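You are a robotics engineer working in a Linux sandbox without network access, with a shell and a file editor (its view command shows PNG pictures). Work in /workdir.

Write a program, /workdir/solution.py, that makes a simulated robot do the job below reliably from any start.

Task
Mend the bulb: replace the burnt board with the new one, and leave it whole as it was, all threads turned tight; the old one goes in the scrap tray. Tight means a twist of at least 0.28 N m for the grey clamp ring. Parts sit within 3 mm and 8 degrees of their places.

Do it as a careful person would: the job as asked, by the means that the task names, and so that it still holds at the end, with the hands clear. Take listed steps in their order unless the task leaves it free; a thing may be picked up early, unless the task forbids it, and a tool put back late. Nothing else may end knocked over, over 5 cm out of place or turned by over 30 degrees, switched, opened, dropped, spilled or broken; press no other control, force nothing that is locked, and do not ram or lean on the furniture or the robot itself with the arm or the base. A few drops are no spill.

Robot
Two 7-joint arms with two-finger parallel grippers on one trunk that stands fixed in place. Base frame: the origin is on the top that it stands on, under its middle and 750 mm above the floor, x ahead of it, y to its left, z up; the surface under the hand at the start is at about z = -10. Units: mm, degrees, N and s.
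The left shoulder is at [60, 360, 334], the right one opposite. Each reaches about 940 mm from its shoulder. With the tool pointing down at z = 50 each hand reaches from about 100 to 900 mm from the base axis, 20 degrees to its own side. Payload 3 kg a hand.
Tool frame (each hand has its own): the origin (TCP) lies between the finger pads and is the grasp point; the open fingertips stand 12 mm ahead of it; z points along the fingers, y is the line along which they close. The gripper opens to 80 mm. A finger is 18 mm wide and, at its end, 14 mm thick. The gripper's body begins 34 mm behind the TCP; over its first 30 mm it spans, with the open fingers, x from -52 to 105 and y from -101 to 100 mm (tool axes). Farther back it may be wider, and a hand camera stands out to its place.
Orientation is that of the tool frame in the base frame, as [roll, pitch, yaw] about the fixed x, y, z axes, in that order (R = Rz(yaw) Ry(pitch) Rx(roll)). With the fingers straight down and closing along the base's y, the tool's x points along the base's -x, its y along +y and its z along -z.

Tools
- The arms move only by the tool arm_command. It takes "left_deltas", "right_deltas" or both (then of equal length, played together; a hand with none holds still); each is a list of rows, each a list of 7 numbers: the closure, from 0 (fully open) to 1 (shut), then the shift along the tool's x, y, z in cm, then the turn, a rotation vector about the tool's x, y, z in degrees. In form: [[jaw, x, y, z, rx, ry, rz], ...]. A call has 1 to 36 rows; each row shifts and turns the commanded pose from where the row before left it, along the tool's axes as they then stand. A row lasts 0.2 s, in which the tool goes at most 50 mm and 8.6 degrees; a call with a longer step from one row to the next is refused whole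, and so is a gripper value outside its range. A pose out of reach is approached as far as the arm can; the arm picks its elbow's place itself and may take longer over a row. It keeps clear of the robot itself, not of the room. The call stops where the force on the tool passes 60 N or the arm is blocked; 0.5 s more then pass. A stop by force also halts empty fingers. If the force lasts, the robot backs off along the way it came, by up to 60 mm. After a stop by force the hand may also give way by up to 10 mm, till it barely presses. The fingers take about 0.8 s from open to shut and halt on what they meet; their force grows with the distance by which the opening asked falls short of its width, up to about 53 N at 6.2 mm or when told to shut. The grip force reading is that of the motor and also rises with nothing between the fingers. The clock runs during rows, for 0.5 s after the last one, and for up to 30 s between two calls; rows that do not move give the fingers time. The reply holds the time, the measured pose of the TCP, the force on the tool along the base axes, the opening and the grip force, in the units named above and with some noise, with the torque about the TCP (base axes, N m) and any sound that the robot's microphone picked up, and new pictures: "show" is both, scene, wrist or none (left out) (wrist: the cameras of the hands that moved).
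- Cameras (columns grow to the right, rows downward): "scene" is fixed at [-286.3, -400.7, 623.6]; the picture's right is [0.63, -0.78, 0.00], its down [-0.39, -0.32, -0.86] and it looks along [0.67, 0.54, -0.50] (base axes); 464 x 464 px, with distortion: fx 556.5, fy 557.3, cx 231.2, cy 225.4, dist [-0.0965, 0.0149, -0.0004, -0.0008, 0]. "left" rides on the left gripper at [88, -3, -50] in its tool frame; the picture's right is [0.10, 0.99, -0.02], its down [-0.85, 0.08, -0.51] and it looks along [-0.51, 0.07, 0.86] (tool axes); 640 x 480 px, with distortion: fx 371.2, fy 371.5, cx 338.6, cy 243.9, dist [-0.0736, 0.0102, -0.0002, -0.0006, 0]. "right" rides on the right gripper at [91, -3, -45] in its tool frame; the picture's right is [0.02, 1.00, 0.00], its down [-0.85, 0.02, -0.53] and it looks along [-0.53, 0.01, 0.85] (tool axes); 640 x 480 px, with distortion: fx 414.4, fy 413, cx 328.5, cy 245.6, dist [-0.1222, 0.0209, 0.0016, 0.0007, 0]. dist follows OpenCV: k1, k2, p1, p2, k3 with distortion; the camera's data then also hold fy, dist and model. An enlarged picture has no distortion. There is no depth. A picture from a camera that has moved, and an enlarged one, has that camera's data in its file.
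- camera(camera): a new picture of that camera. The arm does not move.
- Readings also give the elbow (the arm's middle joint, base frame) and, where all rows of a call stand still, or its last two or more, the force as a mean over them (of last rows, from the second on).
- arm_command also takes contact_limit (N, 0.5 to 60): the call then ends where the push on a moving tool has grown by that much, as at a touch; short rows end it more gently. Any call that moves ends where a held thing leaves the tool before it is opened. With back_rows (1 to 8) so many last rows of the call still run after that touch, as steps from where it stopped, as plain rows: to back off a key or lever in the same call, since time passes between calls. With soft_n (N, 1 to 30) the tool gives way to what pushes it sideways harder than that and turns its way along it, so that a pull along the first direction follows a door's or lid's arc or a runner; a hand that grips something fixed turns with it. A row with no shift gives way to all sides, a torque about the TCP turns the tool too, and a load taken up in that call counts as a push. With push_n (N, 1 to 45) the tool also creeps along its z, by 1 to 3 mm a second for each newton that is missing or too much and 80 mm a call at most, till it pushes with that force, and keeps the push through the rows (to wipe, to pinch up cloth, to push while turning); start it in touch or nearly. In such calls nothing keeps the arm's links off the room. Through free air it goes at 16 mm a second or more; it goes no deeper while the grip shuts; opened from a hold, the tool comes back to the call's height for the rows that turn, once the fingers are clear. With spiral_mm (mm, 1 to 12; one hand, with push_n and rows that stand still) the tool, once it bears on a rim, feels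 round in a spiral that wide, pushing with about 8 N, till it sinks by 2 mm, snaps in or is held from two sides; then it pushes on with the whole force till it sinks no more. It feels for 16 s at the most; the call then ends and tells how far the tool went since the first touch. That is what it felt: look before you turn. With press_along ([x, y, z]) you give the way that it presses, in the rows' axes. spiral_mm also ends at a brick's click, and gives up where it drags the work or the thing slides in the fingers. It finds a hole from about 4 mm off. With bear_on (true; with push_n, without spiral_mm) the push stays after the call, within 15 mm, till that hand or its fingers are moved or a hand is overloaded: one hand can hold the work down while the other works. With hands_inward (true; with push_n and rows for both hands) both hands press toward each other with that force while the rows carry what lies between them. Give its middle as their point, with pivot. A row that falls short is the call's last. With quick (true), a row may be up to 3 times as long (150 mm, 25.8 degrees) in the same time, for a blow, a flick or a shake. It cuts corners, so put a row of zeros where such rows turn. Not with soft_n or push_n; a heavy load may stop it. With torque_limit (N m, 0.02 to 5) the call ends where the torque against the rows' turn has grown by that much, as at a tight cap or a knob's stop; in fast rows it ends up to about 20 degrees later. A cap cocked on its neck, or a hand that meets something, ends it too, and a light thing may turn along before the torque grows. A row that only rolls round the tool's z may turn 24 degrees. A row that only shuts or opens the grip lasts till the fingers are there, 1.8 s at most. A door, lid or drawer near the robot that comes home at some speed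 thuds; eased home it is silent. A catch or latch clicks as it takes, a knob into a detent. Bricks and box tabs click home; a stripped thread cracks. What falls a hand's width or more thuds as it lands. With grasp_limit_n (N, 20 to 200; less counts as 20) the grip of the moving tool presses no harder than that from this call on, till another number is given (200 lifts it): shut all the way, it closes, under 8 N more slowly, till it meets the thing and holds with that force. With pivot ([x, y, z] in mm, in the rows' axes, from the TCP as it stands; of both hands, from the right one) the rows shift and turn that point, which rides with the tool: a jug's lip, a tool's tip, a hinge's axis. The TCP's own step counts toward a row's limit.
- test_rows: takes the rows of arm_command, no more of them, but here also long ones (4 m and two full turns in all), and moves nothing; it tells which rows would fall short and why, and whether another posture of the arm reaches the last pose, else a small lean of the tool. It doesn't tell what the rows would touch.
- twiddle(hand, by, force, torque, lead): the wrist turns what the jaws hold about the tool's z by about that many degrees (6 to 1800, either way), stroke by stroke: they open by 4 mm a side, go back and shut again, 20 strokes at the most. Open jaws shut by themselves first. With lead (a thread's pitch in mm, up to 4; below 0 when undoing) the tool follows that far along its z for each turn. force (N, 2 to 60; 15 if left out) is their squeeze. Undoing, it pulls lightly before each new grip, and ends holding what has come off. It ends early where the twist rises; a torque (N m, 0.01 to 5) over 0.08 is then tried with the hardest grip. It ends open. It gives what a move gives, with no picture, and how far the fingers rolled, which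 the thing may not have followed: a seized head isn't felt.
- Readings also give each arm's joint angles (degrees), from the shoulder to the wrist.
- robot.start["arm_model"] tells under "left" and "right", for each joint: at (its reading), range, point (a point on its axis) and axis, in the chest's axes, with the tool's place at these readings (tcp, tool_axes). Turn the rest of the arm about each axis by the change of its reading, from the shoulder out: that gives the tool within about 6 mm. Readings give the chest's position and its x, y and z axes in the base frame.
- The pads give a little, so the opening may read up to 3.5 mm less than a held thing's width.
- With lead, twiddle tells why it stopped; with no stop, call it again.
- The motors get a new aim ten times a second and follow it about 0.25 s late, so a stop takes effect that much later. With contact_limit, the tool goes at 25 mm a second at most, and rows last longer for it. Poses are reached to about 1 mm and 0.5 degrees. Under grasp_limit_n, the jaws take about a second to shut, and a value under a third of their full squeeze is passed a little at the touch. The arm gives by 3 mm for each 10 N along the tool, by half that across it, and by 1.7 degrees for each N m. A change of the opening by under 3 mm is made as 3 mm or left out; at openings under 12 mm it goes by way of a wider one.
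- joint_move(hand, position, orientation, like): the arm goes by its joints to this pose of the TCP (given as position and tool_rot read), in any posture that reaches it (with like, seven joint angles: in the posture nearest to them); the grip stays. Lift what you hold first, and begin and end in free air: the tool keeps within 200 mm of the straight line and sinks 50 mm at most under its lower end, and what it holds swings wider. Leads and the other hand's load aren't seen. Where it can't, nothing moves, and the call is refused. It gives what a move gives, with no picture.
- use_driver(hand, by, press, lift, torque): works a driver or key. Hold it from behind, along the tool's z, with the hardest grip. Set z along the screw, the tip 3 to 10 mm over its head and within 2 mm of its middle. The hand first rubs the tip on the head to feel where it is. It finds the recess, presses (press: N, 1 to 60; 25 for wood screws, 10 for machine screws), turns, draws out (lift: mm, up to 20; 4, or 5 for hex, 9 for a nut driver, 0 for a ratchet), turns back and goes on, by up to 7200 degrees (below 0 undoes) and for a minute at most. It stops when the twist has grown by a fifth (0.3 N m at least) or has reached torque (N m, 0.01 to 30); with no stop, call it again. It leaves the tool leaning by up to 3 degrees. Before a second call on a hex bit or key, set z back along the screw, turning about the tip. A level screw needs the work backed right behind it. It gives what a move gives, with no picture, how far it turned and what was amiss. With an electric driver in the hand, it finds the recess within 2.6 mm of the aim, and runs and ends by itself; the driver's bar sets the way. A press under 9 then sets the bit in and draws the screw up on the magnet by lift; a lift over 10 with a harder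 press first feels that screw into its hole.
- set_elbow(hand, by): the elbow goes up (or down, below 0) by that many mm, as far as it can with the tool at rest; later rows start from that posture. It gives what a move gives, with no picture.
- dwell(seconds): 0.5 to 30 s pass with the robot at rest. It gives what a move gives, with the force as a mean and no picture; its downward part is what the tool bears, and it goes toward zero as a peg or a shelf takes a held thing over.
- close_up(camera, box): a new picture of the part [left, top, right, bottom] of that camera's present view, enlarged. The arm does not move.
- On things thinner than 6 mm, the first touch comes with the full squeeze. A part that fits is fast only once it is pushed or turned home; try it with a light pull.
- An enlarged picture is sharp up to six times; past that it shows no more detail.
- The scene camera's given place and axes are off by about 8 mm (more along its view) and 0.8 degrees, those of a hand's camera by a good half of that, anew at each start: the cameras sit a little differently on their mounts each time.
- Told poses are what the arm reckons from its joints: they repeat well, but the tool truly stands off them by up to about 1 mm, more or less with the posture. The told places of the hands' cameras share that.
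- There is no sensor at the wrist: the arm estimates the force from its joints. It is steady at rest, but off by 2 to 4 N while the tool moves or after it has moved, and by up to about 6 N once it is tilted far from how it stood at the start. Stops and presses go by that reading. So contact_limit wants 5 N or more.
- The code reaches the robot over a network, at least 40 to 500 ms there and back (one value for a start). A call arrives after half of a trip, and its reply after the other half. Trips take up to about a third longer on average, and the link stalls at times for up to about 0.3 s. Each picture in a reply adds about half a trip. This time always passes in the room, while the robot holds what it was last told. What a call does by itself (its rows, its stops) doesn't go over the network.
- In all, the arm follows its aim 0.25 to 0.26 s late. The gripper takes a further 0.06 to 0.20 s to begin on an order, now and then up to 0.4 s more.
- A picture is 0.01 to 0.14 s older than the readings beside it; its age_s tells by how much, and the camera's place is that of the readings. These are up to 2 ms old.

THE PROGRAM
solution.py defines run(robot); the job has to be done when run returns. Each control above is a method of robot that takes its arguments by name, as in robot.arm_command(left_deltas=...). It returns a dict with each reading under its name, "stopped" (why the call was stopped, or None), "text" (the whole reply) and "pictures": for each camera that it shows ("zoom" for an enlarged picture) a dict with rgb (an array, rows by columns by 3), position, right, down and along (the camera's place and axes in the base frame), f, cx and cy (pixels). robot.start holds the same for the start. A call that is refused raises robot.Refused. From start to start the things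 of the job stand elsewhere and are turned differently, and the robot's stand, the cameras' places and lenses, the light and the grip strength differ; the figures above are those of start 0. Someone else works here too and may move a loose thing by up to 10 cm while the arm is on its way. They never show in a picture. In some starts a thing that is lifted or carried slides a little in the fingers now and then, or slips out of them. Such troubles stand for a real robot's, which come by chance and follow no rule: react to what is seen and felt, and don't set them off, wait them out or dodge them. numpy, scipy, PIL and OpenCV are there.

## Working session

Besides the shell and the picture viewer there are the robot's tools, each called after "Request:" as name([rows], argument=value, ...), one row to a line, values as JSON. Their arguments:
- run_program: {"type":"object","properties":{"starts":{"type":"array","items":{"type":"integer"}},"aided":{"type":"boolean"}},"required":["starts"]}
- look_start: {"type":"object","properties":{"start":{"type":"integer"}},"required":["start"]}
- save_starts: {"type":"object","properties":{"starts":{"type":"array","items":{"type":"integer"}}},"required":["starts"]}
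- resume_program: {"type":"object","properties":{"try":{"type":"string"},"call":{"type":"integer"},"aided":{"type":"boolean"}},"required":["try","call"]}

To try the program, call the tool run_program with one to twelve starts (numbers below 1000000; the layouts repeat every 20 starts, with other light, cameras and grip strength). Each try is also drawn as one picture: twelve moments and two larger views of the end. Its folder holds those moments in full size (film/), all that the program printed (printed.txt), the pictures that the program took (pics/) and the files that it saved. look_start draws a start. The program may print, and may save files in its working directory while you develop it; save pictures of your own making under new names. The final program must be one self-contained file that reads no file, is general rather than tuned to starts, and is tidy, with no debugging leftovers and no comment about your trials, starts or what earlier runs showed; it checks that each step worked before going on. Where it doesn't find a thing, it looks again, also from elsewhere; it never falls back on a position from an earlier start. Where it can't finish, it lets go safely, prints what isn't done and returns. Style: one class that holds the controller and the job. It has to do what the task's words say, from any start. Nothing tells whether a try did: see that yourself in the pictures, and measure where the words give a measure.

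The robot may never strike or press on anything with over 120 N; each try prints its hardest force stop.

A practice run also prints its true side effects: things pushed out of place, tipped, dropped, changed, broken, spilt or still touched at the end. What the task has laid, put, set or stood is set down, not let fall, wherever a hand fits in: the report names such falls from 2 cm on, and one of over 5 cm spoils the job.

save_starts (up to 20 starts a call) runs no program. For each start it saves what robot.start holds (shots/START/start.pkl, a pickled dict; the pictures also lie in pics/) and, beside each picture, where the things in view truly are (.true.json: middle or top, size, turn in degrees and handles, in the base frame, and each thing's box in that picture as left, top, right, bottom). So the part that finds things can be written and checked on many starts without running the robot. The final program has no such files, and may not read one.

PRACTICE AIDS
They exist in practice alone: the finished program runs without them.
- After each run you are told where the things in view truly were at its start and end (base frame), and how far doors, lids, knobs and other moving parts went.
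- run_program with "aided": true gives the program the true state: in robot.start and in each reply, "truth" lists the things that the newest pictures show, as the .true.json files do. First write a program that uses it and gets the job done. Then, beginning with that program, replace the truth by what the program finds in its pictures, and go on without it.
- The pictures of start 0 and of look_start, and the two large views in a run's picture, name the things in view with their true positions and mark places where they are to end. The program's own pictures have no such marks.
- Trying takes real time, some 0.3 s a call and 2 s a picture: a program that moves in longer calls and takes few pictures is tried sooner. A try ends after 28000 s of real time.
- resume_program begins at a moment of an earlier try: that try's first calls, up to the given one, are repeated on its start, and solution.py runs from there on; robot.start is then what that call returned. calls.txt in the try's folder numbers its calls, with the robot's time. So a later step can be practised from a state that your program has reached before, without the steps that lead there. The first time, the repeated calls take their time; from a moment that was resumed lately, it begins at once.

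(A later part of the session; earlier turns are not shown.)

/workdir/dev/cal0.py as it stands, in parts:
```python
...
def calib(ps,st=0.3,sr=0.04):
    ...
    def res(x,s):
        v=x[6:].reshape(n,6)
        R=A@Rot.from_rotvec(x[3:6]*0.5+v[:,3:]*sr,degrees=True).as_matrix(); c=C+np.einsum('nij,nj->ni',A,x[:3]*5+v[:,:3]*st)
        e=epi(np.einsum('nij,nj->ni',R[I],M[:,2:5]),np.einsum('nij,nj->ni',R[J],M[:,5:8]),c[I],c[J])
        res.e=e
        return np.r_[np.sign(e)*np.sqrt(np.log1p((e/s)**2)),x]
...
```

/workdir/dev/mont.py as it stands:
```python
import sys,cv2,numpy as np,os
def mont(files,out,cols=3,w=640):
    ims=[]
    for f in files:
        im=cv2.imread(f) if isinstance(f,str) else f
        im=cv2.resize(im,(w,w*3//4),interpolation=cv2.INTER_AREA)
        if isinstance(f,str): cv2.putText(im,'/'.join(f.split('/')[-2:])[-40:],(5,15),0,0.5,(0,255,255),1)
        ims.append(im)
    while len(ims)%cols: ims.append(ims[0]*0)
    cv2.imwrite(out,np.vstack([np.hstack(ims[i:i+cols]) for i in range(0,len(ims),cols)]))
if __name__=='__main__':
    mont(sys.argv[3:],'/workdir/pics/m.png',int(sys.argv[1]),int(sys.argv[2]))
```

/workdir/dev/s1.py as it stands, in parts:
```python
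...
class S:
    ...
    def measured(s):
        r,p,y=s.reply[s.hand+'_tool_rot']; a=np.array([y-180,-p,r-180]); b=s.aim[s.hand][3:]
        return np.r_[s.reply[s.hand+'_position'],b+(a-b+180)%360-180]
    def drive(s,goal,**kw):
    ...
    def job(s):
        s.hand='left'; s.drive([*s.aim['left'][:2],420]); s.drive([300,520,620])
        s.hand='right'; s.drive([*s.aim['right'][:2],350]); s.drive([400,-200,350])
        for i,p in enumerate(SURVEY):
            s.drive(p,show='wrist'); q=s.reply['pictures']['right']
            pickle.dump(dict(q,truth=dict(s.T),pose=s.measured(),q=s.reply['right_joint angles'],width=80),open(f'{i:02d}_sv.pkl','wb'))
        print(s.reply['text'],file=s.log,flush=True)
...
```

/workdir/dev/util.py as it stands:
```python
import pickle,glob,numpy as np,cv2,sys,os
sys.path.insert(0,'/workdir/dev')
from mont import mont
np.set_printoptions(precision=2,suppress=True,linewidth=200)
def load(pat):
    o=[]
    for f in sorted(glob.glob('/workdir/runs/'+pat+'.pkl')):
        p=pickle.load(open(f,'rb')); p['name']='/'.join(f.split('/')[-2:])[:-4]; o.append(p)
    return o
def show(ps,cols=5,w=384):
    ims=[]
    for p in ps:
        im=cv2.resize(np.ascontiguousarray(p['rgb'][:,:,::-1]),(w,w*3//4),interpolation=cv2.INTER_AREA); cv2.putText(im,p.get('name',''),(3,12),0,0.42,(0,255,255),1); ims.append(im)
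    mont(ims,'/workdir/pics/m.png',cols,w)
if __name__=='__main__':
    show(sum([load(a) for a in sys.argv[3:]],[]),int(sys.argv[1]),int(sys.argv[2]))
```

```bash
cd /workdir/dev; cat > p0_head.py <<'E'
"""Mends the LED bulb: dome off, clamp ring off, burnt board into the scrap tray,
new board onto the pins, ring turned tight, dome snapped on.

Lengths are in mm and angles in degrees. A hand pose is [x, y, z, yaw, tilt, lean]; with all
three angles zero the fingers point down and the camera is on the robot's side. A part's place
is a 4 x 4 frame at the middle of its foot, with z along its axis.
"""
from itertools import combinations, product
from types import SimpleNamespace

import cv2
import numpy as np
from numpy.linalg import inv, norm
from scipy import ndimage
from scipy.optimize import least_squares
from scipy.spatial.transform import Rotation

# Round parts at nominal size, as tubes: inner radius, outer radius, foot, top, top edge radius.
DOME = [(27, 29, 0, 48, 7), (0, 22, 46, 48, 0)]
RING = [(21.7, 25.25, 0, 7.3, 0), (16.6, 25, 7.3, 17, 0)]
BOARD = [(0, 20, 0, 1.6, 0), (0, 6, 1.6, 21, 1)]
SOCKET = [(0, 29, -4, 0, 0), (0, 21.3, 0, 5.7, 0)]
FLANGE_HEIGHT = 82.5

# The grid of the obstacle map.
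CELL = 5.0
MAP_CORNER = np.array([-40.0, -560.0])
MAP_CELLS = (148, 236)
MAP_HEIGHT = 310


def unit(vectors):
    return vectors / np.maximum(norm(vectors, axis=-1, keepdims=True), 1e-9)


def frame(position=(0, 0, 0), turn=(0, 0, 0)):
    """The frame at a position, turned by a rotation vector."""
    result = np.eye(4)
    result[:3, :3] = Rotation.from_rotvec(turn, degrees=True).as_matrix()
    result[:3, 3] = position
    return result


def transform(place, points):
    return np.asarray(points, float) @ place[:3, :3].T + place[:3, 3]


def circle(radius, height, angles):
    angles = np.radians(angles)
    return np.stack(np.broadcast_arrays(radius * np.cos(angles), radius * np.sin(angles), height), -1)


def wrap(angle, period=360):
    return (angle + period / 2) % period - period / 2


def hand_frame(poses):
    """The tool frames of one hand pose or of many."""
    poses = np.asarray(poses, float)
    angles = poses[..., [5, 4, 3]] * [1, -1, 1] + [180, 0, 180]
    result = np.tile(np.eye(4), poses.shape[:-1] + (1, 1))
    result[..., :3, :3] = Rotation.from_euler("xyz", angles, degrees=True).as_matrix()
    result[..., :3, 3] = poses[..., :3]
    return result


def tube_distance(tubes, points):
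    """Signed distance of points, given in a part's frame, from that part."""
    r, z = np.hypot(points[..., 0], points[..., 1]), points[..., 2]
    nearest = np.inf
    for inner, outer, foot, top, edge in tubes:
        wide, high = r - outer + edge, np.maximum(z - top + edge, foot + edge - z if edge == 0 else -np.inf)
        solid = np.hypot(np.maximum(wide, 0), np.maximum(high, 0)) + np.minimum(np.maximum(wide, high), 0)
        bore = inner - r if inner else -np.inf
        nearest = np.minimum(nearest, np.maximum(np.maximum(solid - edge, foot - z), bore))
    return nearest


class BulbMender:
    """The controller and the job."""

E
cat > p1_vision.py <<'E'
    # ------------------------------------------------------------------ pictures

    def make_view(self, picture, pose, width):
        """A picture with its lens, the hand's pose and the pixels that the fingers leave free."""
        camera = frame(picture["position"])
        camera[:3, :3] = np.transpose([picture["right"], picture["down"], picture["along"]])
        lens = np.array([[picture["f"], 0, picture["cx"]],
                         [0, picture.get("fy") or picture["f"], picture["cy"]], [0, 0, 1]])
        rgb = np.ascontiguousarray(picture["rgb"], np.uint8)
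        view = SimpleNamespace(
            rgb=rgb, log=np.log(cv2.GaussianBlur(rgb.astype(np.float32), (0, 0), 1.0) + 4),
            lens=lens, dist=np.array(picture.get("dist", np.zeros(5)), float), told=camera,
            tool=hand_frame(pose), free=np.ones(rgb.shape[:2], np.uint8), masks=None, features=None)
        for side in (-1, 1):
            corners = [(x, side * (width / 2 + y), z) for x in (-12, 12)
                       for y, z in ((-2.5, 13.5), (16, 13.5), (-1, -26), (30, -26))]
            outline = self.project(view, transform(view.tool, corners))
            cv2.fillConvexPoly(view.free, cv2.convexHull(outline.astype(np.int32)), 0)
        return view

    def eye(self, view):
        """The camera's frame, corrected for how it sits on its mount."""
        return view.told @ self.mount

    def project(self, view, points):
        local = transform(inv(self.eye(view)), points)
        x, y = np.moveaxis(local[..., :2] / np.maximum(local[..., 2:], 1.0), -1, 0)
        k1, k2, p1, p2, k3 = view.dist
        r2 = np.minimum(x * x + y * y, 3.0)
        gain = 1 + r2 * (k1 + r2 * (k2 + r2 * k3)) + 2 * np.clip(p1 * y + p2 * x, -0.02, 0.02)
        return np.stack([x * gain + p2 * r2, y * gain + p1 * r2], -1) * view.lens.diagonal()[:2] + view.lens[:2, 2]

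    @staticmethod
    def rays(view, pixels):
        """Unit rays through pixels, in the camera's axes."""
        flat = cv2.undistortPoints(np.array(pixels, float).reshape(-1, 1, 2), view.lens, view.dist)[:, 0]
        return unit(np.c_[flat, np.ones(len(flat))])

    def sample(self, view, points, *images):
        """Whether each point is in sight, and what the images hold there."""
        column, row = np.moveaxis(np.rint(self.project(view, points)).astype(int), -1, 0)
        rows, columns = view.free.shape
        inside = (row > 2) & (row < rows - 3) & (column > 2) & (column < columns - 3)
        row, column = row * inside, column * inside
        return [inside & (view.free[row, column] > 0)] + [image[row, column] for image in images]

    # ------------------------------------------------------------------ colours

    @staticmethod
    def tones(view):
        """Green over red, green over blue, and brightness, all as logarithms."""
        red, green, blue = np.moveaxis(view.log, -1, 0)
        return np.dstack([green - red, green - blue, (red + green + blue) / 3])

    def learn_colours(self, views):
        """Takes the table's colour, and that of white things, from views of the whole bench."""
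        whites, tables = [], []
        for view in views:
            tones = self.tones(view)[::3, ::3][view.rgb[::3, ::3].max(-1) < 245]
            table = np.median(tones[abs(tones[:, 2] - np.percentile(tones[:, 2], 35)) < 0.2], 0)
            tables.append(table)
            whites.append(tones[tones[:, 2] > table[2] + 0.5])
        self.white = np.median(np.concatenate(whites), 0) * [1, 1, 0]
        self.table_tone = np.median(tables, 0) - self.white

    def masks(self, view):
        """The pixels of each kind of surface."""
        if view.masks is None:
            cyan, yellow, level = np.moveaxis(cv2.blur(self.tones(view), (3, 3)) - self.white, -1, 0)
            table_cyan, table_yellow, table_level = self.table_tone
            green = (cyan + 1.3 * yellow) / (table_cyan + 1.3 * table_yellow)
            plain = np.hypot(cyan - table_cyan, yellow - table_yellow) < 0.06
            level = level - (np.median(level[plain]) if plain.mean() > 0.03 else table_level)
            grey = (abs(cyan - 0.02) < 0.08) & (green < 0.5)
            view.masks = {
                "table": (green > 0.55) & (abs(cyan - table_cyan + 0.03) < 0.17) & (level < 0.35)
                & (yellow > 0.4 * table_yellow) & (yellow < table_yellow + 0.2),
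                "red": (cyan < -0.55) & (cyan + yellow < -0.3),
                "blue": (cyan - yellow > 0.2) & (yellow < -0.07),
                "white": grey & (abs(yellow + 0.02) < 0.14) & (level > 0.25),
                "grey": grey & (abs(yellow + 0.1) < 0.08) & (level < 0.3),
                "brown": (cyan < -0.1) & (cyan + yellow > -0.15) & (level < 0.1) | (level < -0.75),
                "yellow": (cyan + yellow > 0.45) & (cyan < 0)}
        return view.masks

    def votes(self, views, kinds, points):
        """In how many views each point shows one of these colours, and in how many it is in sight."""
        hits, seen = np.zeros((2,) + points.shape[:-1])
        for view in views:
            visible, hit = self.sample(view, points, np.any([self.masks(view)[kind] for kind in kinds], 0))
            hits += hit & visible
            seen += visible
        return hits, seen

    def share(self, views, kinds, points):
        hits, seen = self.votes(views, kinds, points)
        return hits / np.maximum(seen, min(2, len(views)))

    def layer(self, height):
        """The map's cells at a height over the table."""
        cells = np.moveaxis(np.indices(MAP_CELLS), 0, -1) * CELL + MAP_CORNER
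        return np.dstack([cells, np.full(MAP_CELLS, self.table + height)])

    # ------------------------------------------------------------------ calibration

    def matches(self, views):
        """Features seen in two views: both view numbers, both rays, and whether they are on the table."""
        sift = cv2.SIFT_create(1200, contrastThreshold=0.02, enable_precise_upscale=True)
        for view in views:
            if view.features is None:
                grey = cv2.createCLAHE(2, (4, 4)).apply(cv2.cvtColor(view.rgb, cv2.COLOR_RGB2GRAY))
                keys, marks = sift.detectAndCompute(grey, cv2.erode(view.free, np.ones((25, 25))))
                pixels = np.array([key.pt for key in keys])
                table = cv2.blur(self.masks(view)["table"].astype(np.float32), (15, 15))
                view.features = (self.rays(view, pixels), np.sqrt(marks / marks.sum(1, keepdims=True)),
                                 table[tuple(pixels.astype(int).T[::-1])] > 0.8)
        found = []
        for (i, a), (j, b) in combinations(enumerate(views), 2):
            nearest = cv2.BFMatcher().knnMatch(a.features[1], b.features[1], k=2)
            pairs = [(m.queryIdx, m.trainIdx) for m, other in nearest if m.distance < 0.78 * other.distance]
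            if len(pairs) < 8 or norm(a.told[:3, 3] - b.told[:3, 3]) < 30:
                continue
            first, second = np.transpose(pairs)
            rows = np.c_[np.tile([i, j], (len(pairs), 1)), a.features[0][first], b.features[0][second],
                         a.features[2][first]]
            miss = self.skew(rows[:, 2:5] @ a.told[:3, :3].T, rows[:, 5:8] @ b.told[:3, :3].T,
                             b.told[:3, 3] - a.told[:3, 3])
            rows = rows[abs(miss) < 0.05]
            if len(rows) >= 8:
                found.append(rows[::max(1, len(rows) // 60)])
        if len(found) < 6:
            raise RuntimeError("the pictures have too little in common to check the camera")
        return np.concatenate(found)

    @staticmethod
    def skew(first, second, baseline):
        """The angle (radians) by which two rays miss each other."""
        across = np.cross(unit(baseline), first), np.cross(unit(baseline), second)
        return (across[0] * second).sum(-1) / np.hypot(norm(across[0], axis=-1), norm(across[1], axis=-1))

    def calibrate(self, views):
        """Finds how the camera sits on its mount, and the table's height, from matched features."""
        found = self.matches(views)
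        first, second = found[:, :2].astype(int).T
        told = np.array([view.told for view in views])
        mount_spread, view_spread = np.repeat([5.0, 0.5], 3), np.repeat([0.3, 0.04], 3)

        def sight_lines(errors):
            each = errors[:6] * mount_spread + errors[6:].reshape(-1, 6) * view_spread
            axes = told[:, :3, :3] @ Rotation.from_rotvec(each[:, 3:], degrees=True).as_matrix()
            eyes = told[:, :3, 3] + np.einsum("nij,nj->ni", told[:, :3, :3], each[:, :3])
            return (np.einsum("nij,nj->ni", axes[first], found[:, 2:5]),
                    np.einsum("nij,nj->ni", axes[second], found[:, 5:8]), eyes[second] - eyes[first], eyes[first])

        def misfit(errors, tolerance):
            miss = self.skew(*sight_lines(errors)[:3])
            return np.r_[np.sign(miss) * np.sqrt(np.log1p((miss / tolerance) ** 2)), errors]

        errors = np.zeros(6 + 6 * len(views))
        for tolerance in (0.01, 0.003, 0.0012):
            errors = least_squares(misfit, errors, args=(tolerance,), max_nfev=12).x
        self.mount = frame(*(errors[:6] * mount_spread).reshape(2, 3))
        a, b, baseline, eyes = sight_lines(errors)
        normal = np.cross(a, b)
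        heights = eyes[:, 2] + a[:, 2] * (np.cross(baseline, b) * normal).sum(1) / (normal ** 2).sum(1)
        heights = heights[(found[:, 8] > 0) & (abs(self.skew(a, b, baseline)) < 0.002) & (abs(heights) < 40)]
        if len(heights) < 10:
            raise RuntimeError("the table's height is not known")
        self.table = np.median(heights)

    # ------------------------------------------------------------------ fitting round parts

    @staticmethod
    def outline(tubes, eye):
        """The visible edge points of a part and their directions, in its frame."""
        angles = np.arange(0, 360, 7.5)
        facing, distance = np.degrees(np.arctan2(eye[1], eye[0])), norm(eye[:2])
        points, tangents = [], []
        for inner, outer, foot, top, edge in tubes:
            for radius, height in [(outer, foot), (inner, foot), (inner, top - edge), (outer - edge, top - edge)]:
                if radius > 0:
                    points.append(circle(radius, height, angles))
                    tangents.append(circle(1, 0, angles + 90))
            bulge = unit(np.cross(tangents[-1], points[-1] - eye))
            bulge *= np.sign((bulge * circle(1, 1, angles)).sum(1, keepdims=True))
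            points[-1] = points[-1] + edge * bulge
            if distance > outer:
                for side in (-1, 1):
                    limb = facing + side * np.degrees(np.arccos(outer / distance))
                    points.append(circle(outer, np.arange(foot + 1, top - edge, 2.0), limb))
                    tangents.append(np.tile([0, 0, 1.0], (len(points[-1]), 1)))
        points, tangents = np.concatenate(points), np.concatenate(tangents)
        sight = points[:, None] + unit(eye - points)[:, None] * np.arange(0, 70, 0.7)[:, None]
        visible = tube_distance(tubes, sight).min(1) > -0.2
        return points[visible], tangents[visible]

    def edges(self, view, tubes, place, reach):
        """Outline points in sight, their normals, and how far along these an edge lies (nan: none)."""
        eye = self.eye(view)[:3, 3]
        points, tangents = self.outline(tubes, transform(inv(place), eye))
        points, tangents = transform(place, points), tangents @ place[:3, :3].T
        visible = self.sample(view, points)[0]
        points, tangents = points[visible], tangents[visible]
        normals = unit(np.cross(tangents, points - eye))
        if not len(points):
            return np.zeros((0, 7))
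        pixel = norm(points.mean(0) - eye) / view.lens[0, 0]
        step = max(pixel, 0.15, reach / 8)
        offsets = np.arange(-20, 21) * step
        profile = 0
        for along in (-2, 0, 2):
            line = (points + along * step * tangents)[:, None] + normals[:, None] * offsets[:, None]
            profile = profile + cv2.remap(view.log, self.project(view, line).astype(np.float32), None,
                                          cv2.INTER_LINEAR, borderMode=cv2.BORDER_REPLICATE) / 3
        slope = norm(profile[:, 2:] - profile[:, :-2], axis=-1)
        before, here, after = slope[:, :-2], slope[:, 1:-1], slope[:, 2:]
        at = offsets[2:-2] + step * (after - before) / np.maximum(4 * here - 2 * before - 2 * after, 1e-6)
        merit = (here >= np.maximum(before, after)) * (here > 0.05) * here / (here + 0.15)
        merit = merit * np.exp(-0.5 * (at / max(reach, pixel)) ** 2)
        best = np.arange(len(points)), merit.argmax(1)
        return np.c_[points, normals, np.where(merit[best] > 0.01, at[best], np.nan)]

    def fit(self, views, tubes, place, spread, axes=np.eye(3), reach=4.0):
        """Moves a part's model onto the edges in the views.

        spread tells how far it may shift along and turn about the axes, and grow.
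        Gives the place, the growth and the share of the outline that lies on an edge.
        """
        tubes, spread = np.array(tubes, float), np.array(spread, float)
        moved, growth = np.zeros(7), 1.0
        for window in np.geomspace(reach, 0.4, 8):
            found = np.concatenate([self.edges(view, tubes * growth, place, window) for view in views])
            points, normals, offsets = np.split(found[np.isfinite(found[:, 6])], [3, 6], axis=1)
            if len(points) < 15:
                return place, growth, 0.0
            arms = points - place[:3, 3]
            slopes = np.c_[normals @ axes, np.radians(np.cross(arms, normals) @ axes), (arms * normals).sum(1)] * spread
            change = np.zeros(7)
            for _ in range(4):
                misses = offsets[:, 0] - slopes @ change
                weighted = slopes.T / (window ** 2 + 4 * misses ** 2)
                change = np.linalg.solve(weighted @ slopes + np.eye(7), weighted @ offsets[:, 0] - moved)
            moved += change
            change = change * spread
            place = frame(place[:3, 3] + axes @ change[:3], axes @ change[3:6]) @ frame(-place[:3, 3]) @ place
            growth *= 1 + change[6]
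        return place, growth, (abs(misses) < 0.6).sum() / len(found)

E
cat > off.py <<'E'
from util import *
import time
def build(files=('p0_head.py','p1_vision.py','p2_find.py')):
    ns={}; exec(compile(''.join(open('/workdir/dev/'+f).read() for f in files if os.path.exists('/workdir/dev/'+f)),'sol','exec'),ns); return ns
NS=build(); globals().update({k:v for k,v in NS.items() if not k.startswith('__')})
def pose6(p):
    if len(p['pose'])==6: return p['pose']
    r,pi,y=Rotation.from_matrix(p['pose'][1]).as_euler('xyz',degrees=True); return np.r_[p['pose'][0],y-180,-pi,r-180]
def setup(run,n=11,fresh=False):
    m=BulbMender.__new__(BulbMender); m.mount=np.eye(4); ps=load(run+'/*')
    mk=lambda p:m.make_view(p,pose6(p),p['width'])
    vs=[mk(p) for p in ps if not p['name'].endswith('_z')][:n]; m.learn_colours(vs); f=f'/workdir/runs/{run}/cal.pk'
    if os.path.exists(f) and not fresh: m.mount,m.table=pickle.load(open(f,'rb'))[:2]
    else: m.calibrate(vs); pickle.dump((m.mount,m.table),open(f,'wb'))
    vs=[mk(p) for p in ps]
    for v,p in zip(vs,ps): v.name=p['name']; v.truth=p.get('truth'); v.tag=p['name'].split('/')[1].split('_',1)[1]
    return m,vs
def tr(v,key): return [t for k,t in v.truth.items() if key in k][0]
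def draw(m,v,tubes,place,crop=True,w=480):
    f=m.edges(v,np.array(tubes,float),place,0.5); im=v.rgb[:,:,::-1].copy()
    if not len(f): return im
    u=m.project(v,f[:,:3]); c=(u.max(0)+u.min(0))/2; r=max(np.ptp(u,axis=0)*[1,4/3])*0.6; s=w/2/r
    im=cv2.warpAffine(im,np.array([[s,0,w/2-s*c[0]],[0,s,w*3/8-s*c[1]]]),(w,w*3//4))
    for q,d in zip((u-c)*s+[w/2,w*3/8],f[:,6]): cv2.circle(im,tuple(np.rint(q*4).astype(int)),5,(0,255,0) if abs(d)<.6 else (0,0,255),-1,cv2.LINE_AA,2)
    return im
RUNS=sorted((r.split('/')[-1] for r in glob.glob('/workdir/runs/01[678]*')),key=lambda r:r[-2:])
E
cat > t1.py <<'E'
from off import *
ims=[]
for r in RUNS:
    t=time.time(); m,vs=setup(r,fresh=True); zt=tr(vs[-1],'leaflet')['foot_top_z'][0]
    print(r,m.mount[:3,3],round(m.table,2),zt,round(time.time()-t,1))
    v=vs[0 if int(r[-2:])%2 else 5]; im=v.rgb[:,:,::-1].copy(); im[m.masks(v)['table']]=0; im[v.free==0]//=np.array([1,2,1],np.uint8); ims.append(im)
mont(ims,'../pics/m.png',5,384)
E
python3 t1.py
```

```text
017_start20 [-0.76  2.25 -2.65] -9.66 -10.0 2.9
017_start21 [ 3.48  1.11 -2.41] -4.36 -4.0 2.5
017_start22 [ 0.19  2.61 -8.04] -2.7 -1.0 2.2
017_start23 [ 0.18 -1.32 12.81] -2.29 -2.0 1.7
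016_start24 [ 0.38  3.55 -6.33] -1.02 -1.0 2.3
017_start25 [ 1.72  3.62 -4.51] -4.21 -3.0 2.3
017_start26 [ 3.88  6.21 -0.52] -4.27 -5.0 1.9
017_start27 [-3.77  1.82 -0.69] -7.33 -8.0 2.2
017_start28 [ 0.78 -1.79  4.28] -3.78 -4.0 2.8
017_start29 [6.43 4.02 2.99] -8.29 -8.0 1.9
017_start30 [ 4.96  1.34 -1.9 ] -0.19 -1.0 2.2
018_start31 [-4.85  3.5   4.22] -6.99 -7.0 2.2
018_start32 [ 1.09 -1.61 -4.78] -2.52 -3.0 2.4
018_start33 [7.47 1.09 0.13] -2.8 -2.0 2.3
018_start34 [-1.19  1.61  1.39] -7.15 -8.0 2.3
018_start35 [-0.13  5.24 -1.39] -10.05 -9.0 2.4
018_start36 [-2.35 -1.19 -5.81] -5.15 -5.0 1.8
018_start37 [ 5.45  1.83 -3.42] -1.38 -1.0 2.2
018_start38 [2.   4.56 5.61] -7.29 -8.0 2.1
018_start39 [ 0.19 -0.06  5.5 ] -6.51 -7.0 2.0
```

View /workdir/pics/m.png

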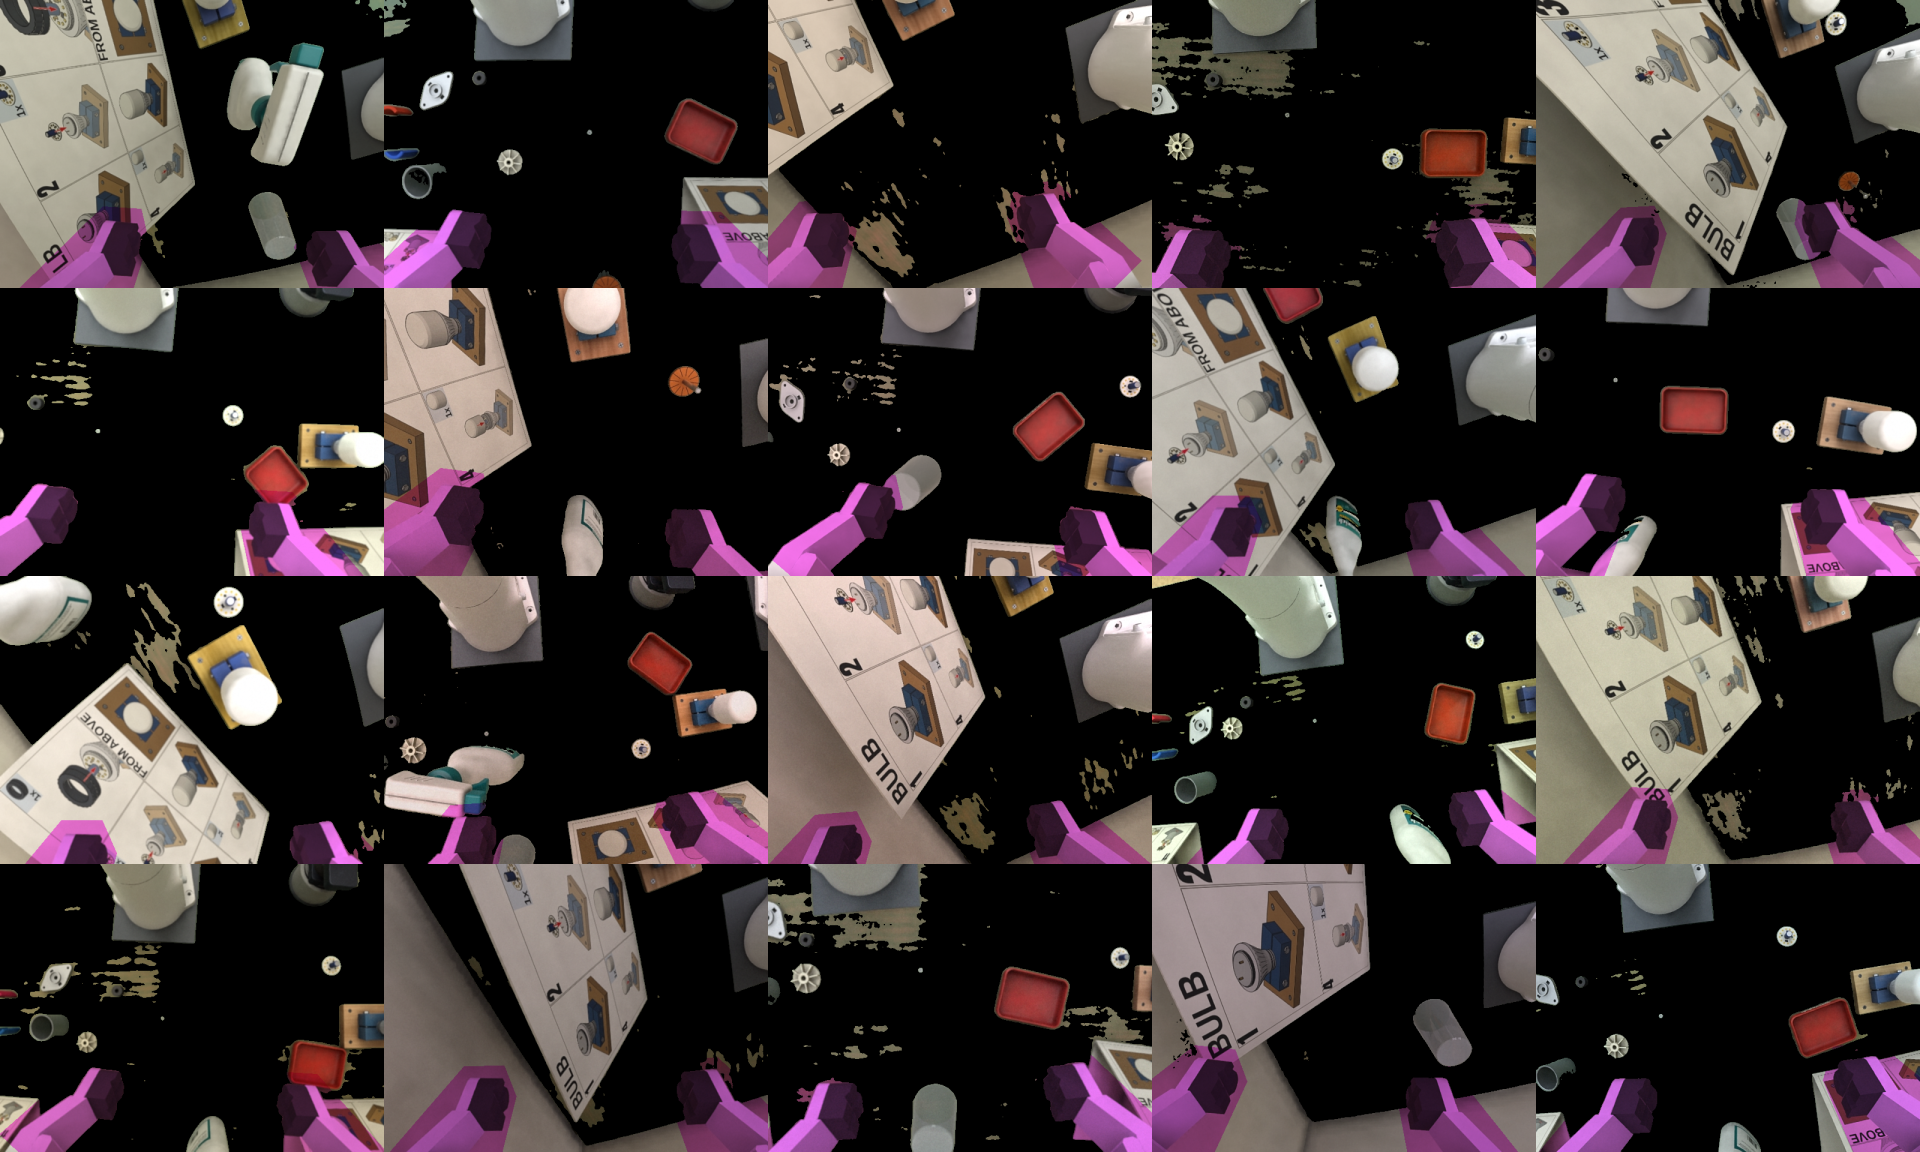

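```bash
cd /workdir/dev; cat > t2.py <<'E'
from off import *
ims=[]
for s in (2,9):
    m,vs=setup(f'012_start{s}',12); k=tr(vs[0],'dome')['size'][0]/58
    for tag,key,tubes in (('ring_lo_z','ring',RING),('ring_d_z','ring',RING),('dome_lo_z','dome',DOME),('dome_d_z','dome',DOME),('old_z','burnt',BOARD),('pins_z','dome',SOCKET)):
        v=[v for v in vs if v.tag==tag][-1]; t=tr(v if tubes is not SOCKET else vs[0],key); P=frame([*t['centre'][:2],t['foot_top_z'][0]]); t0=time.time()
        Q,g,sup=m.fit([v],np.array(tubes)*k,P,[3,3,3,3,3,0,0],reach=2.5)
        print(s,tag,Q[:3,3]-P[:3,3],np.degrees(Q[:2,2]),round(sup,2),round(time.time()-t0,2)); ims.append(draw(m,v,np.array(tubes)*k,Q))
mont(ims,'../pics/m.png',4,480)
E
python3 t2.py
```

```text
2 ring_lo_z [-0.05 -0.39  0.19] [-0.08 -0.79] 0.97 0.04
2 ring_d_z [ 0.52 -0.79  1.21] [ 0.8  -1.24] 0.96 0.03
2 dome_lo_z [-0.16 -0.34 -0.17] [-0.2  -0.04] 0.45 0.03
2 dome_d_z [ 1.56  1.19 -1.88] [-1.1  -0.93] 1.0 0.02
2 old_z [ 0.19 -0.57 -0.32] [ 0.21 -0.02] 0.98 0.02
2 pins_z [-0.48 -0.48  0.78] [1.44 0.42] 0.87 0.02
9 ring_lo_z [1.64 1.09 0.3 ] [-0.77 -1.01] 0.98 0.03
9 ring_d_z [-1.03  0.78  1.24] [ 0.99 -0.81] 0.95 0.03
9 dome_lo_z [ 0.66  1.33 -1.4 ] [-0.15 -0.23] 0.46 0.03
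9 dome_d_z [ 3.45  1.47 -2.63] [-2.4  -0.82] 0.76 0.02
9 old_z [ 0.83  0.23 -1.46] [ 0.39 -0.09] 1.0 0.02
9 pins_z [ 1.01  0.71 -0.41] [-0.18 -0.09] 0.97 0.02
```

View /workdir/pics/m.png

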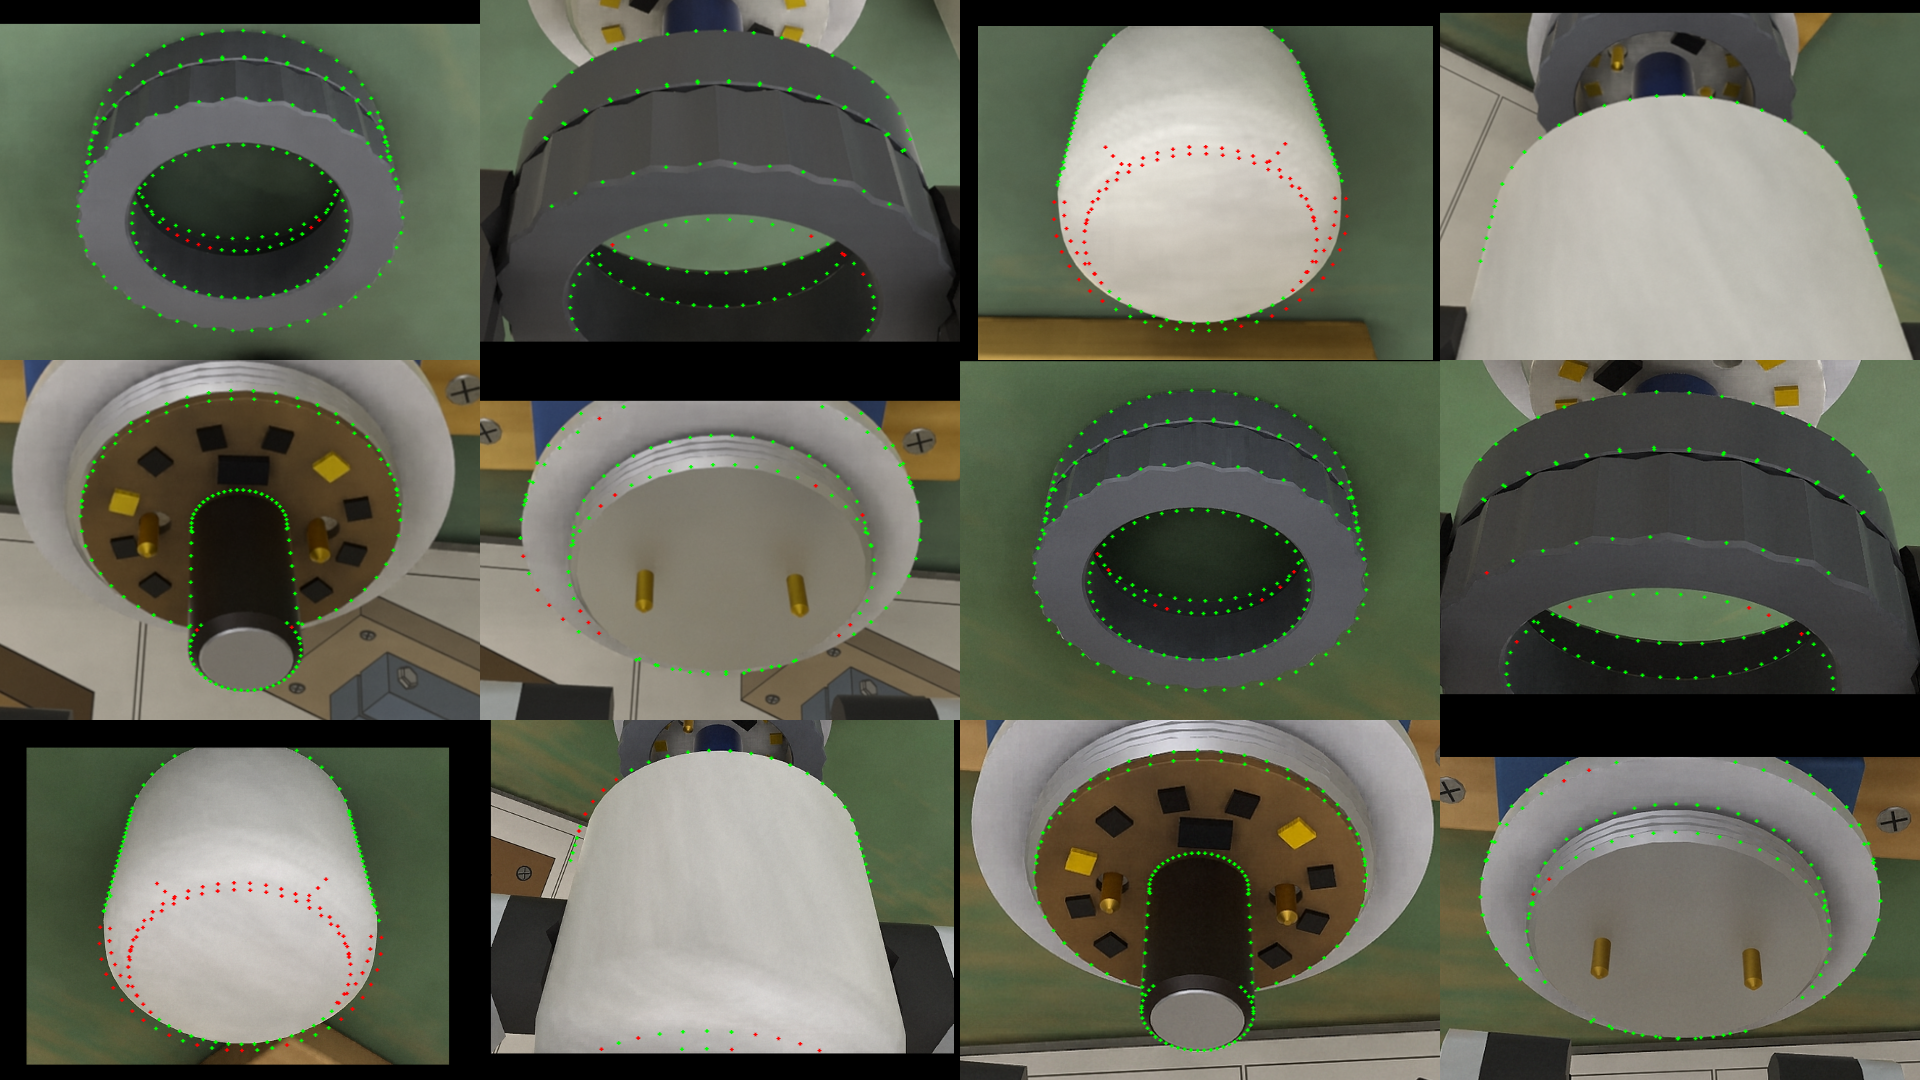

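```bash
cd /workdir/dev; python3 - <<'E'
s=open('p0_head.py').read()
s=s.replace("DOME = [(27, 29, 0, 48, 7), (0, 22, 46, 48, 0)]","DOME = [(27, 29, 0, 48, 11)]")
s=s.replace("BOARD = [(0, 20, 0, 1.6, 0), (0, 6, 1.6, 21, 1)]","BOARD = [(0, 20, 0, 1.6, 0), (0, 6, 1.6, 21, 1), (0, 4.9, 20, 21, 0)]")
old=s[s.index("    for inner, outer, foot, top, edge in tubes:\n        wide"):s.index("    return nearest")]
new='''    for inner, outer, foot, top, edge in tubes:
        solid = np.maximum(corner_distance(r - outer + edge, z - top + edge) - edge, foot - z)
        if inner:
            solid = np.maximum(solid, np.minimum(inner - r, top - edge - z) if edge else inner - r)
        nearest = np.minimum(nearest, solid)
'''
s=s.replace(old,new)
s=s.replace("def tube_distance(",'''def corner_distance(a, b):
    """Signed distance from a square corner, given the signed distances from its two faces."""
    return np.hypot(np.maximum(a, 0), np.maximum(b, 0)) + np.minimum(np.maximum(a, b), 0)


def tube_distance(''')
open('p0_head.py','w').write(s)
s=open('p1_vision.py').read()
old=s[s.index("            for radius, height in [(outer, foot)"):s.index("            if distance > outer:")]
new='''            for radius, height in product((inner, outer), [foot] if edge else [foot, top]):
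                if radius > 0:
                    points.append(circle(radius, height, angles))
                    tangents.append(circle(1, 0, angles + 90))
            if edge:
                core, along = circle(outer - edge, top - edge, angles), circle(1, 0, angles + 90)
                bulge = unit(np.cross(along, eye - core))
                bulge *= np.sign(bulge[:, 2:])
                outward = (bulge[:, :2] * core[:, :2]).sum(1) > 0
                points.append((core + edge * bulge)[outward])
                tangents.append(along[outward])
'''
s=s.replace(old,new)
open('p1_vision.py','w').write(s)
E
cat > t3.py <<'E'
from off import *
from scipy.optimize import minimize
D={s:setup(f'012_start{s}',12) for s in (1,2,4,9)}
def groups(key,sets,first=False):
    G=[]
    for s,(m,vs) in D.items():
        k=tr(vs[0],'dome')['size'][0]/58
        for tags in sets:
            g=[v for v in vs if v.tag in tags]
            if g: t=tr(vs[0] if first else g[-1],key); G.append([m,g,frame([*t['centre'][:2],t['foot_top_z'][0]]),k,s])
    return G
def solve(name,G,make,x0):
    def cost(x,pr=False):
        c=[]
        for m,g,P,k,s in G:
            T=np.array(make(x),float)*k; Q,gr,sup=m.fit(g,T,P,[3,3,3,0,0,0,.02],reach=1.5)
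            d=np.concatenate([m.edges(v,T*gr,Q,0.6)[:,6] for v in g]); c.append(np.mean(np.minimum(np.nan_to_num(abs(d),nan=.6),.6)))
            if pr: print('  ',s,Q[:3,3],Q[:3,3]-P[:3,3],round(k*gr,3),round(sup,2),round(c[-1],3),round((Q[2,3]-m.table)/k/gr,1))
        return np.mean(c)
    x=np.array(x0,float); best=cost(x)
    for st in (.6,.3,.15):
        for i in range(len(x)):
            for sg in (1,-1):
                while True:
                    y=x.copy(); y[i]+=sg*st; c=cost(y)
                    if c<best-1e-4: x,best=y,c
                    else: break
    print(name,x); cost(x,True)
solve('dome',groups('dome',[('dome_hi','dome_lo','dome_lo_z')]),lambda x:[(27,29,0,x[0],x[1])],[48,11])
solve('head',groups('dome',[('mid0','mid1','mid2','mid3','mid4','dome')]),lambda x:[(27,29,x[2],x[0],x[1])],[48,11,-3])
solve('ring',groups('ring',[('ring_hi','ring_lo','ring_lo_z'),('ring','ring_z')]),lambda x:[(x[0],25.25,0,x[1],0),(x[2],x[3],x[1],x[4],0)],[21.7,7.3,16.8,25,17])
solve('board',groups('burnt',[('old','old_z','ring_a')]),lambda x:[(0,20,0,x[0],0),(0,x[1],x[0],x[2],1),(0,x[3],20,x[2],0)],[1.6,6,21,4.9])
solve('socket',groups('dome',[('pins','pins_z')],True),lambda x:[(0,29,x[0],0,0),(0,x[1],0,x[2],0)],[-3,21.3,5.7])
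E
time python3 t3.py
```

```text
dome [46.8  10.85]
   2 [249.61 119.67  -1.49] [ 0.61 -0.33 -0.49] 0.997 1.0 0.101 -0.6
   9 [230.2  -79.21  -7.49] [0.2  0.79 0.51] 1.032 1.0 0.128 0.4
head [48.3 10.7 -3. ]
   1 [280.8  244.31  76.67] [-0.2  -0.69 -0.33] 0.99 0.94 0.182 78.1
   2 [373.14 115.88  78.86] [ 0.14 -0.12 -1.14] 0.998 0.97 0.16 79.9
   4 [214.2  138.22  80.64] [ 0.2   0.22 -1.36] 1.015 0.91 0.254 79.7
   9 [322.76  32.23  75.4 ] [-0.24  0.23 -1.6 ] 1.029 0.96 0.176 81.0
ring [21.25  7.75 17.1  25.15 16.4 ]
   1 [281.39 244.8   77.82] [ 0.39 -0.2   0.82] 0.988 0.89 0.244 79.4
   2 [ 308.35 -158.86   -1.29] [ 0.35  0.14 -0.29] 0.993 0.9 0.198 -0.4
   2 [373.04 116.07  81.17] [0.04 0.07 1.17] 0.988 0.92 0.189 83.0
   4 [214.46 138.32  83.38] [0.46 0.32 1.38] 1.006 0.93 0.173 83.1
   9 [330.41 220.    -6.12] [ 0.41 -0.    1.88] 1.024 0.91 0.172 1.7
   9 [322.81  32.57  76.62] [-0.19  0.57 -0.38] 1.031 0.93 0.177 82.0
board [ 1.45  5.85 21.15  5.05]
   1 [280.66 244.33  84.21] [-0.34 -0.67  1.21] 0.978 0.87 0.244 86.8
   2 [372.31 116.41  85.65] [ 0.31 -0.59 -0.35] 0.983 0.95 0.196 88.0
   4 [214.39 138.48  88.89] [0.39 0.48 0.89] 1.007 0.83 0.24 88.4
   9 [322.2   32.14  83.23] [-0.8   0.14  0.23] 1.014 0.95 0.195 89.9
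socket [-4.2 21.   5.1]
   1 [280.6  244.29  78.76] [-0.4  -0.71  1.76] 0.985 0.84 0.273 80.7
   2 [373.11 115.57  79.74] [ 0.11 -0.43 -0.26] 0.994 0.84 0.246 81.1
   4 [213.66 138.65  83.12] [-0.34  0.65  1.12] 1.01 0.88 0.244 82.5
   9 [322.85  32.59  77.56] [-0.15  0.59  0.56] 1.027 0.91 0.226 83.2
real	0m49.042s
user	0m51.825s
sys	0m1.107s
```

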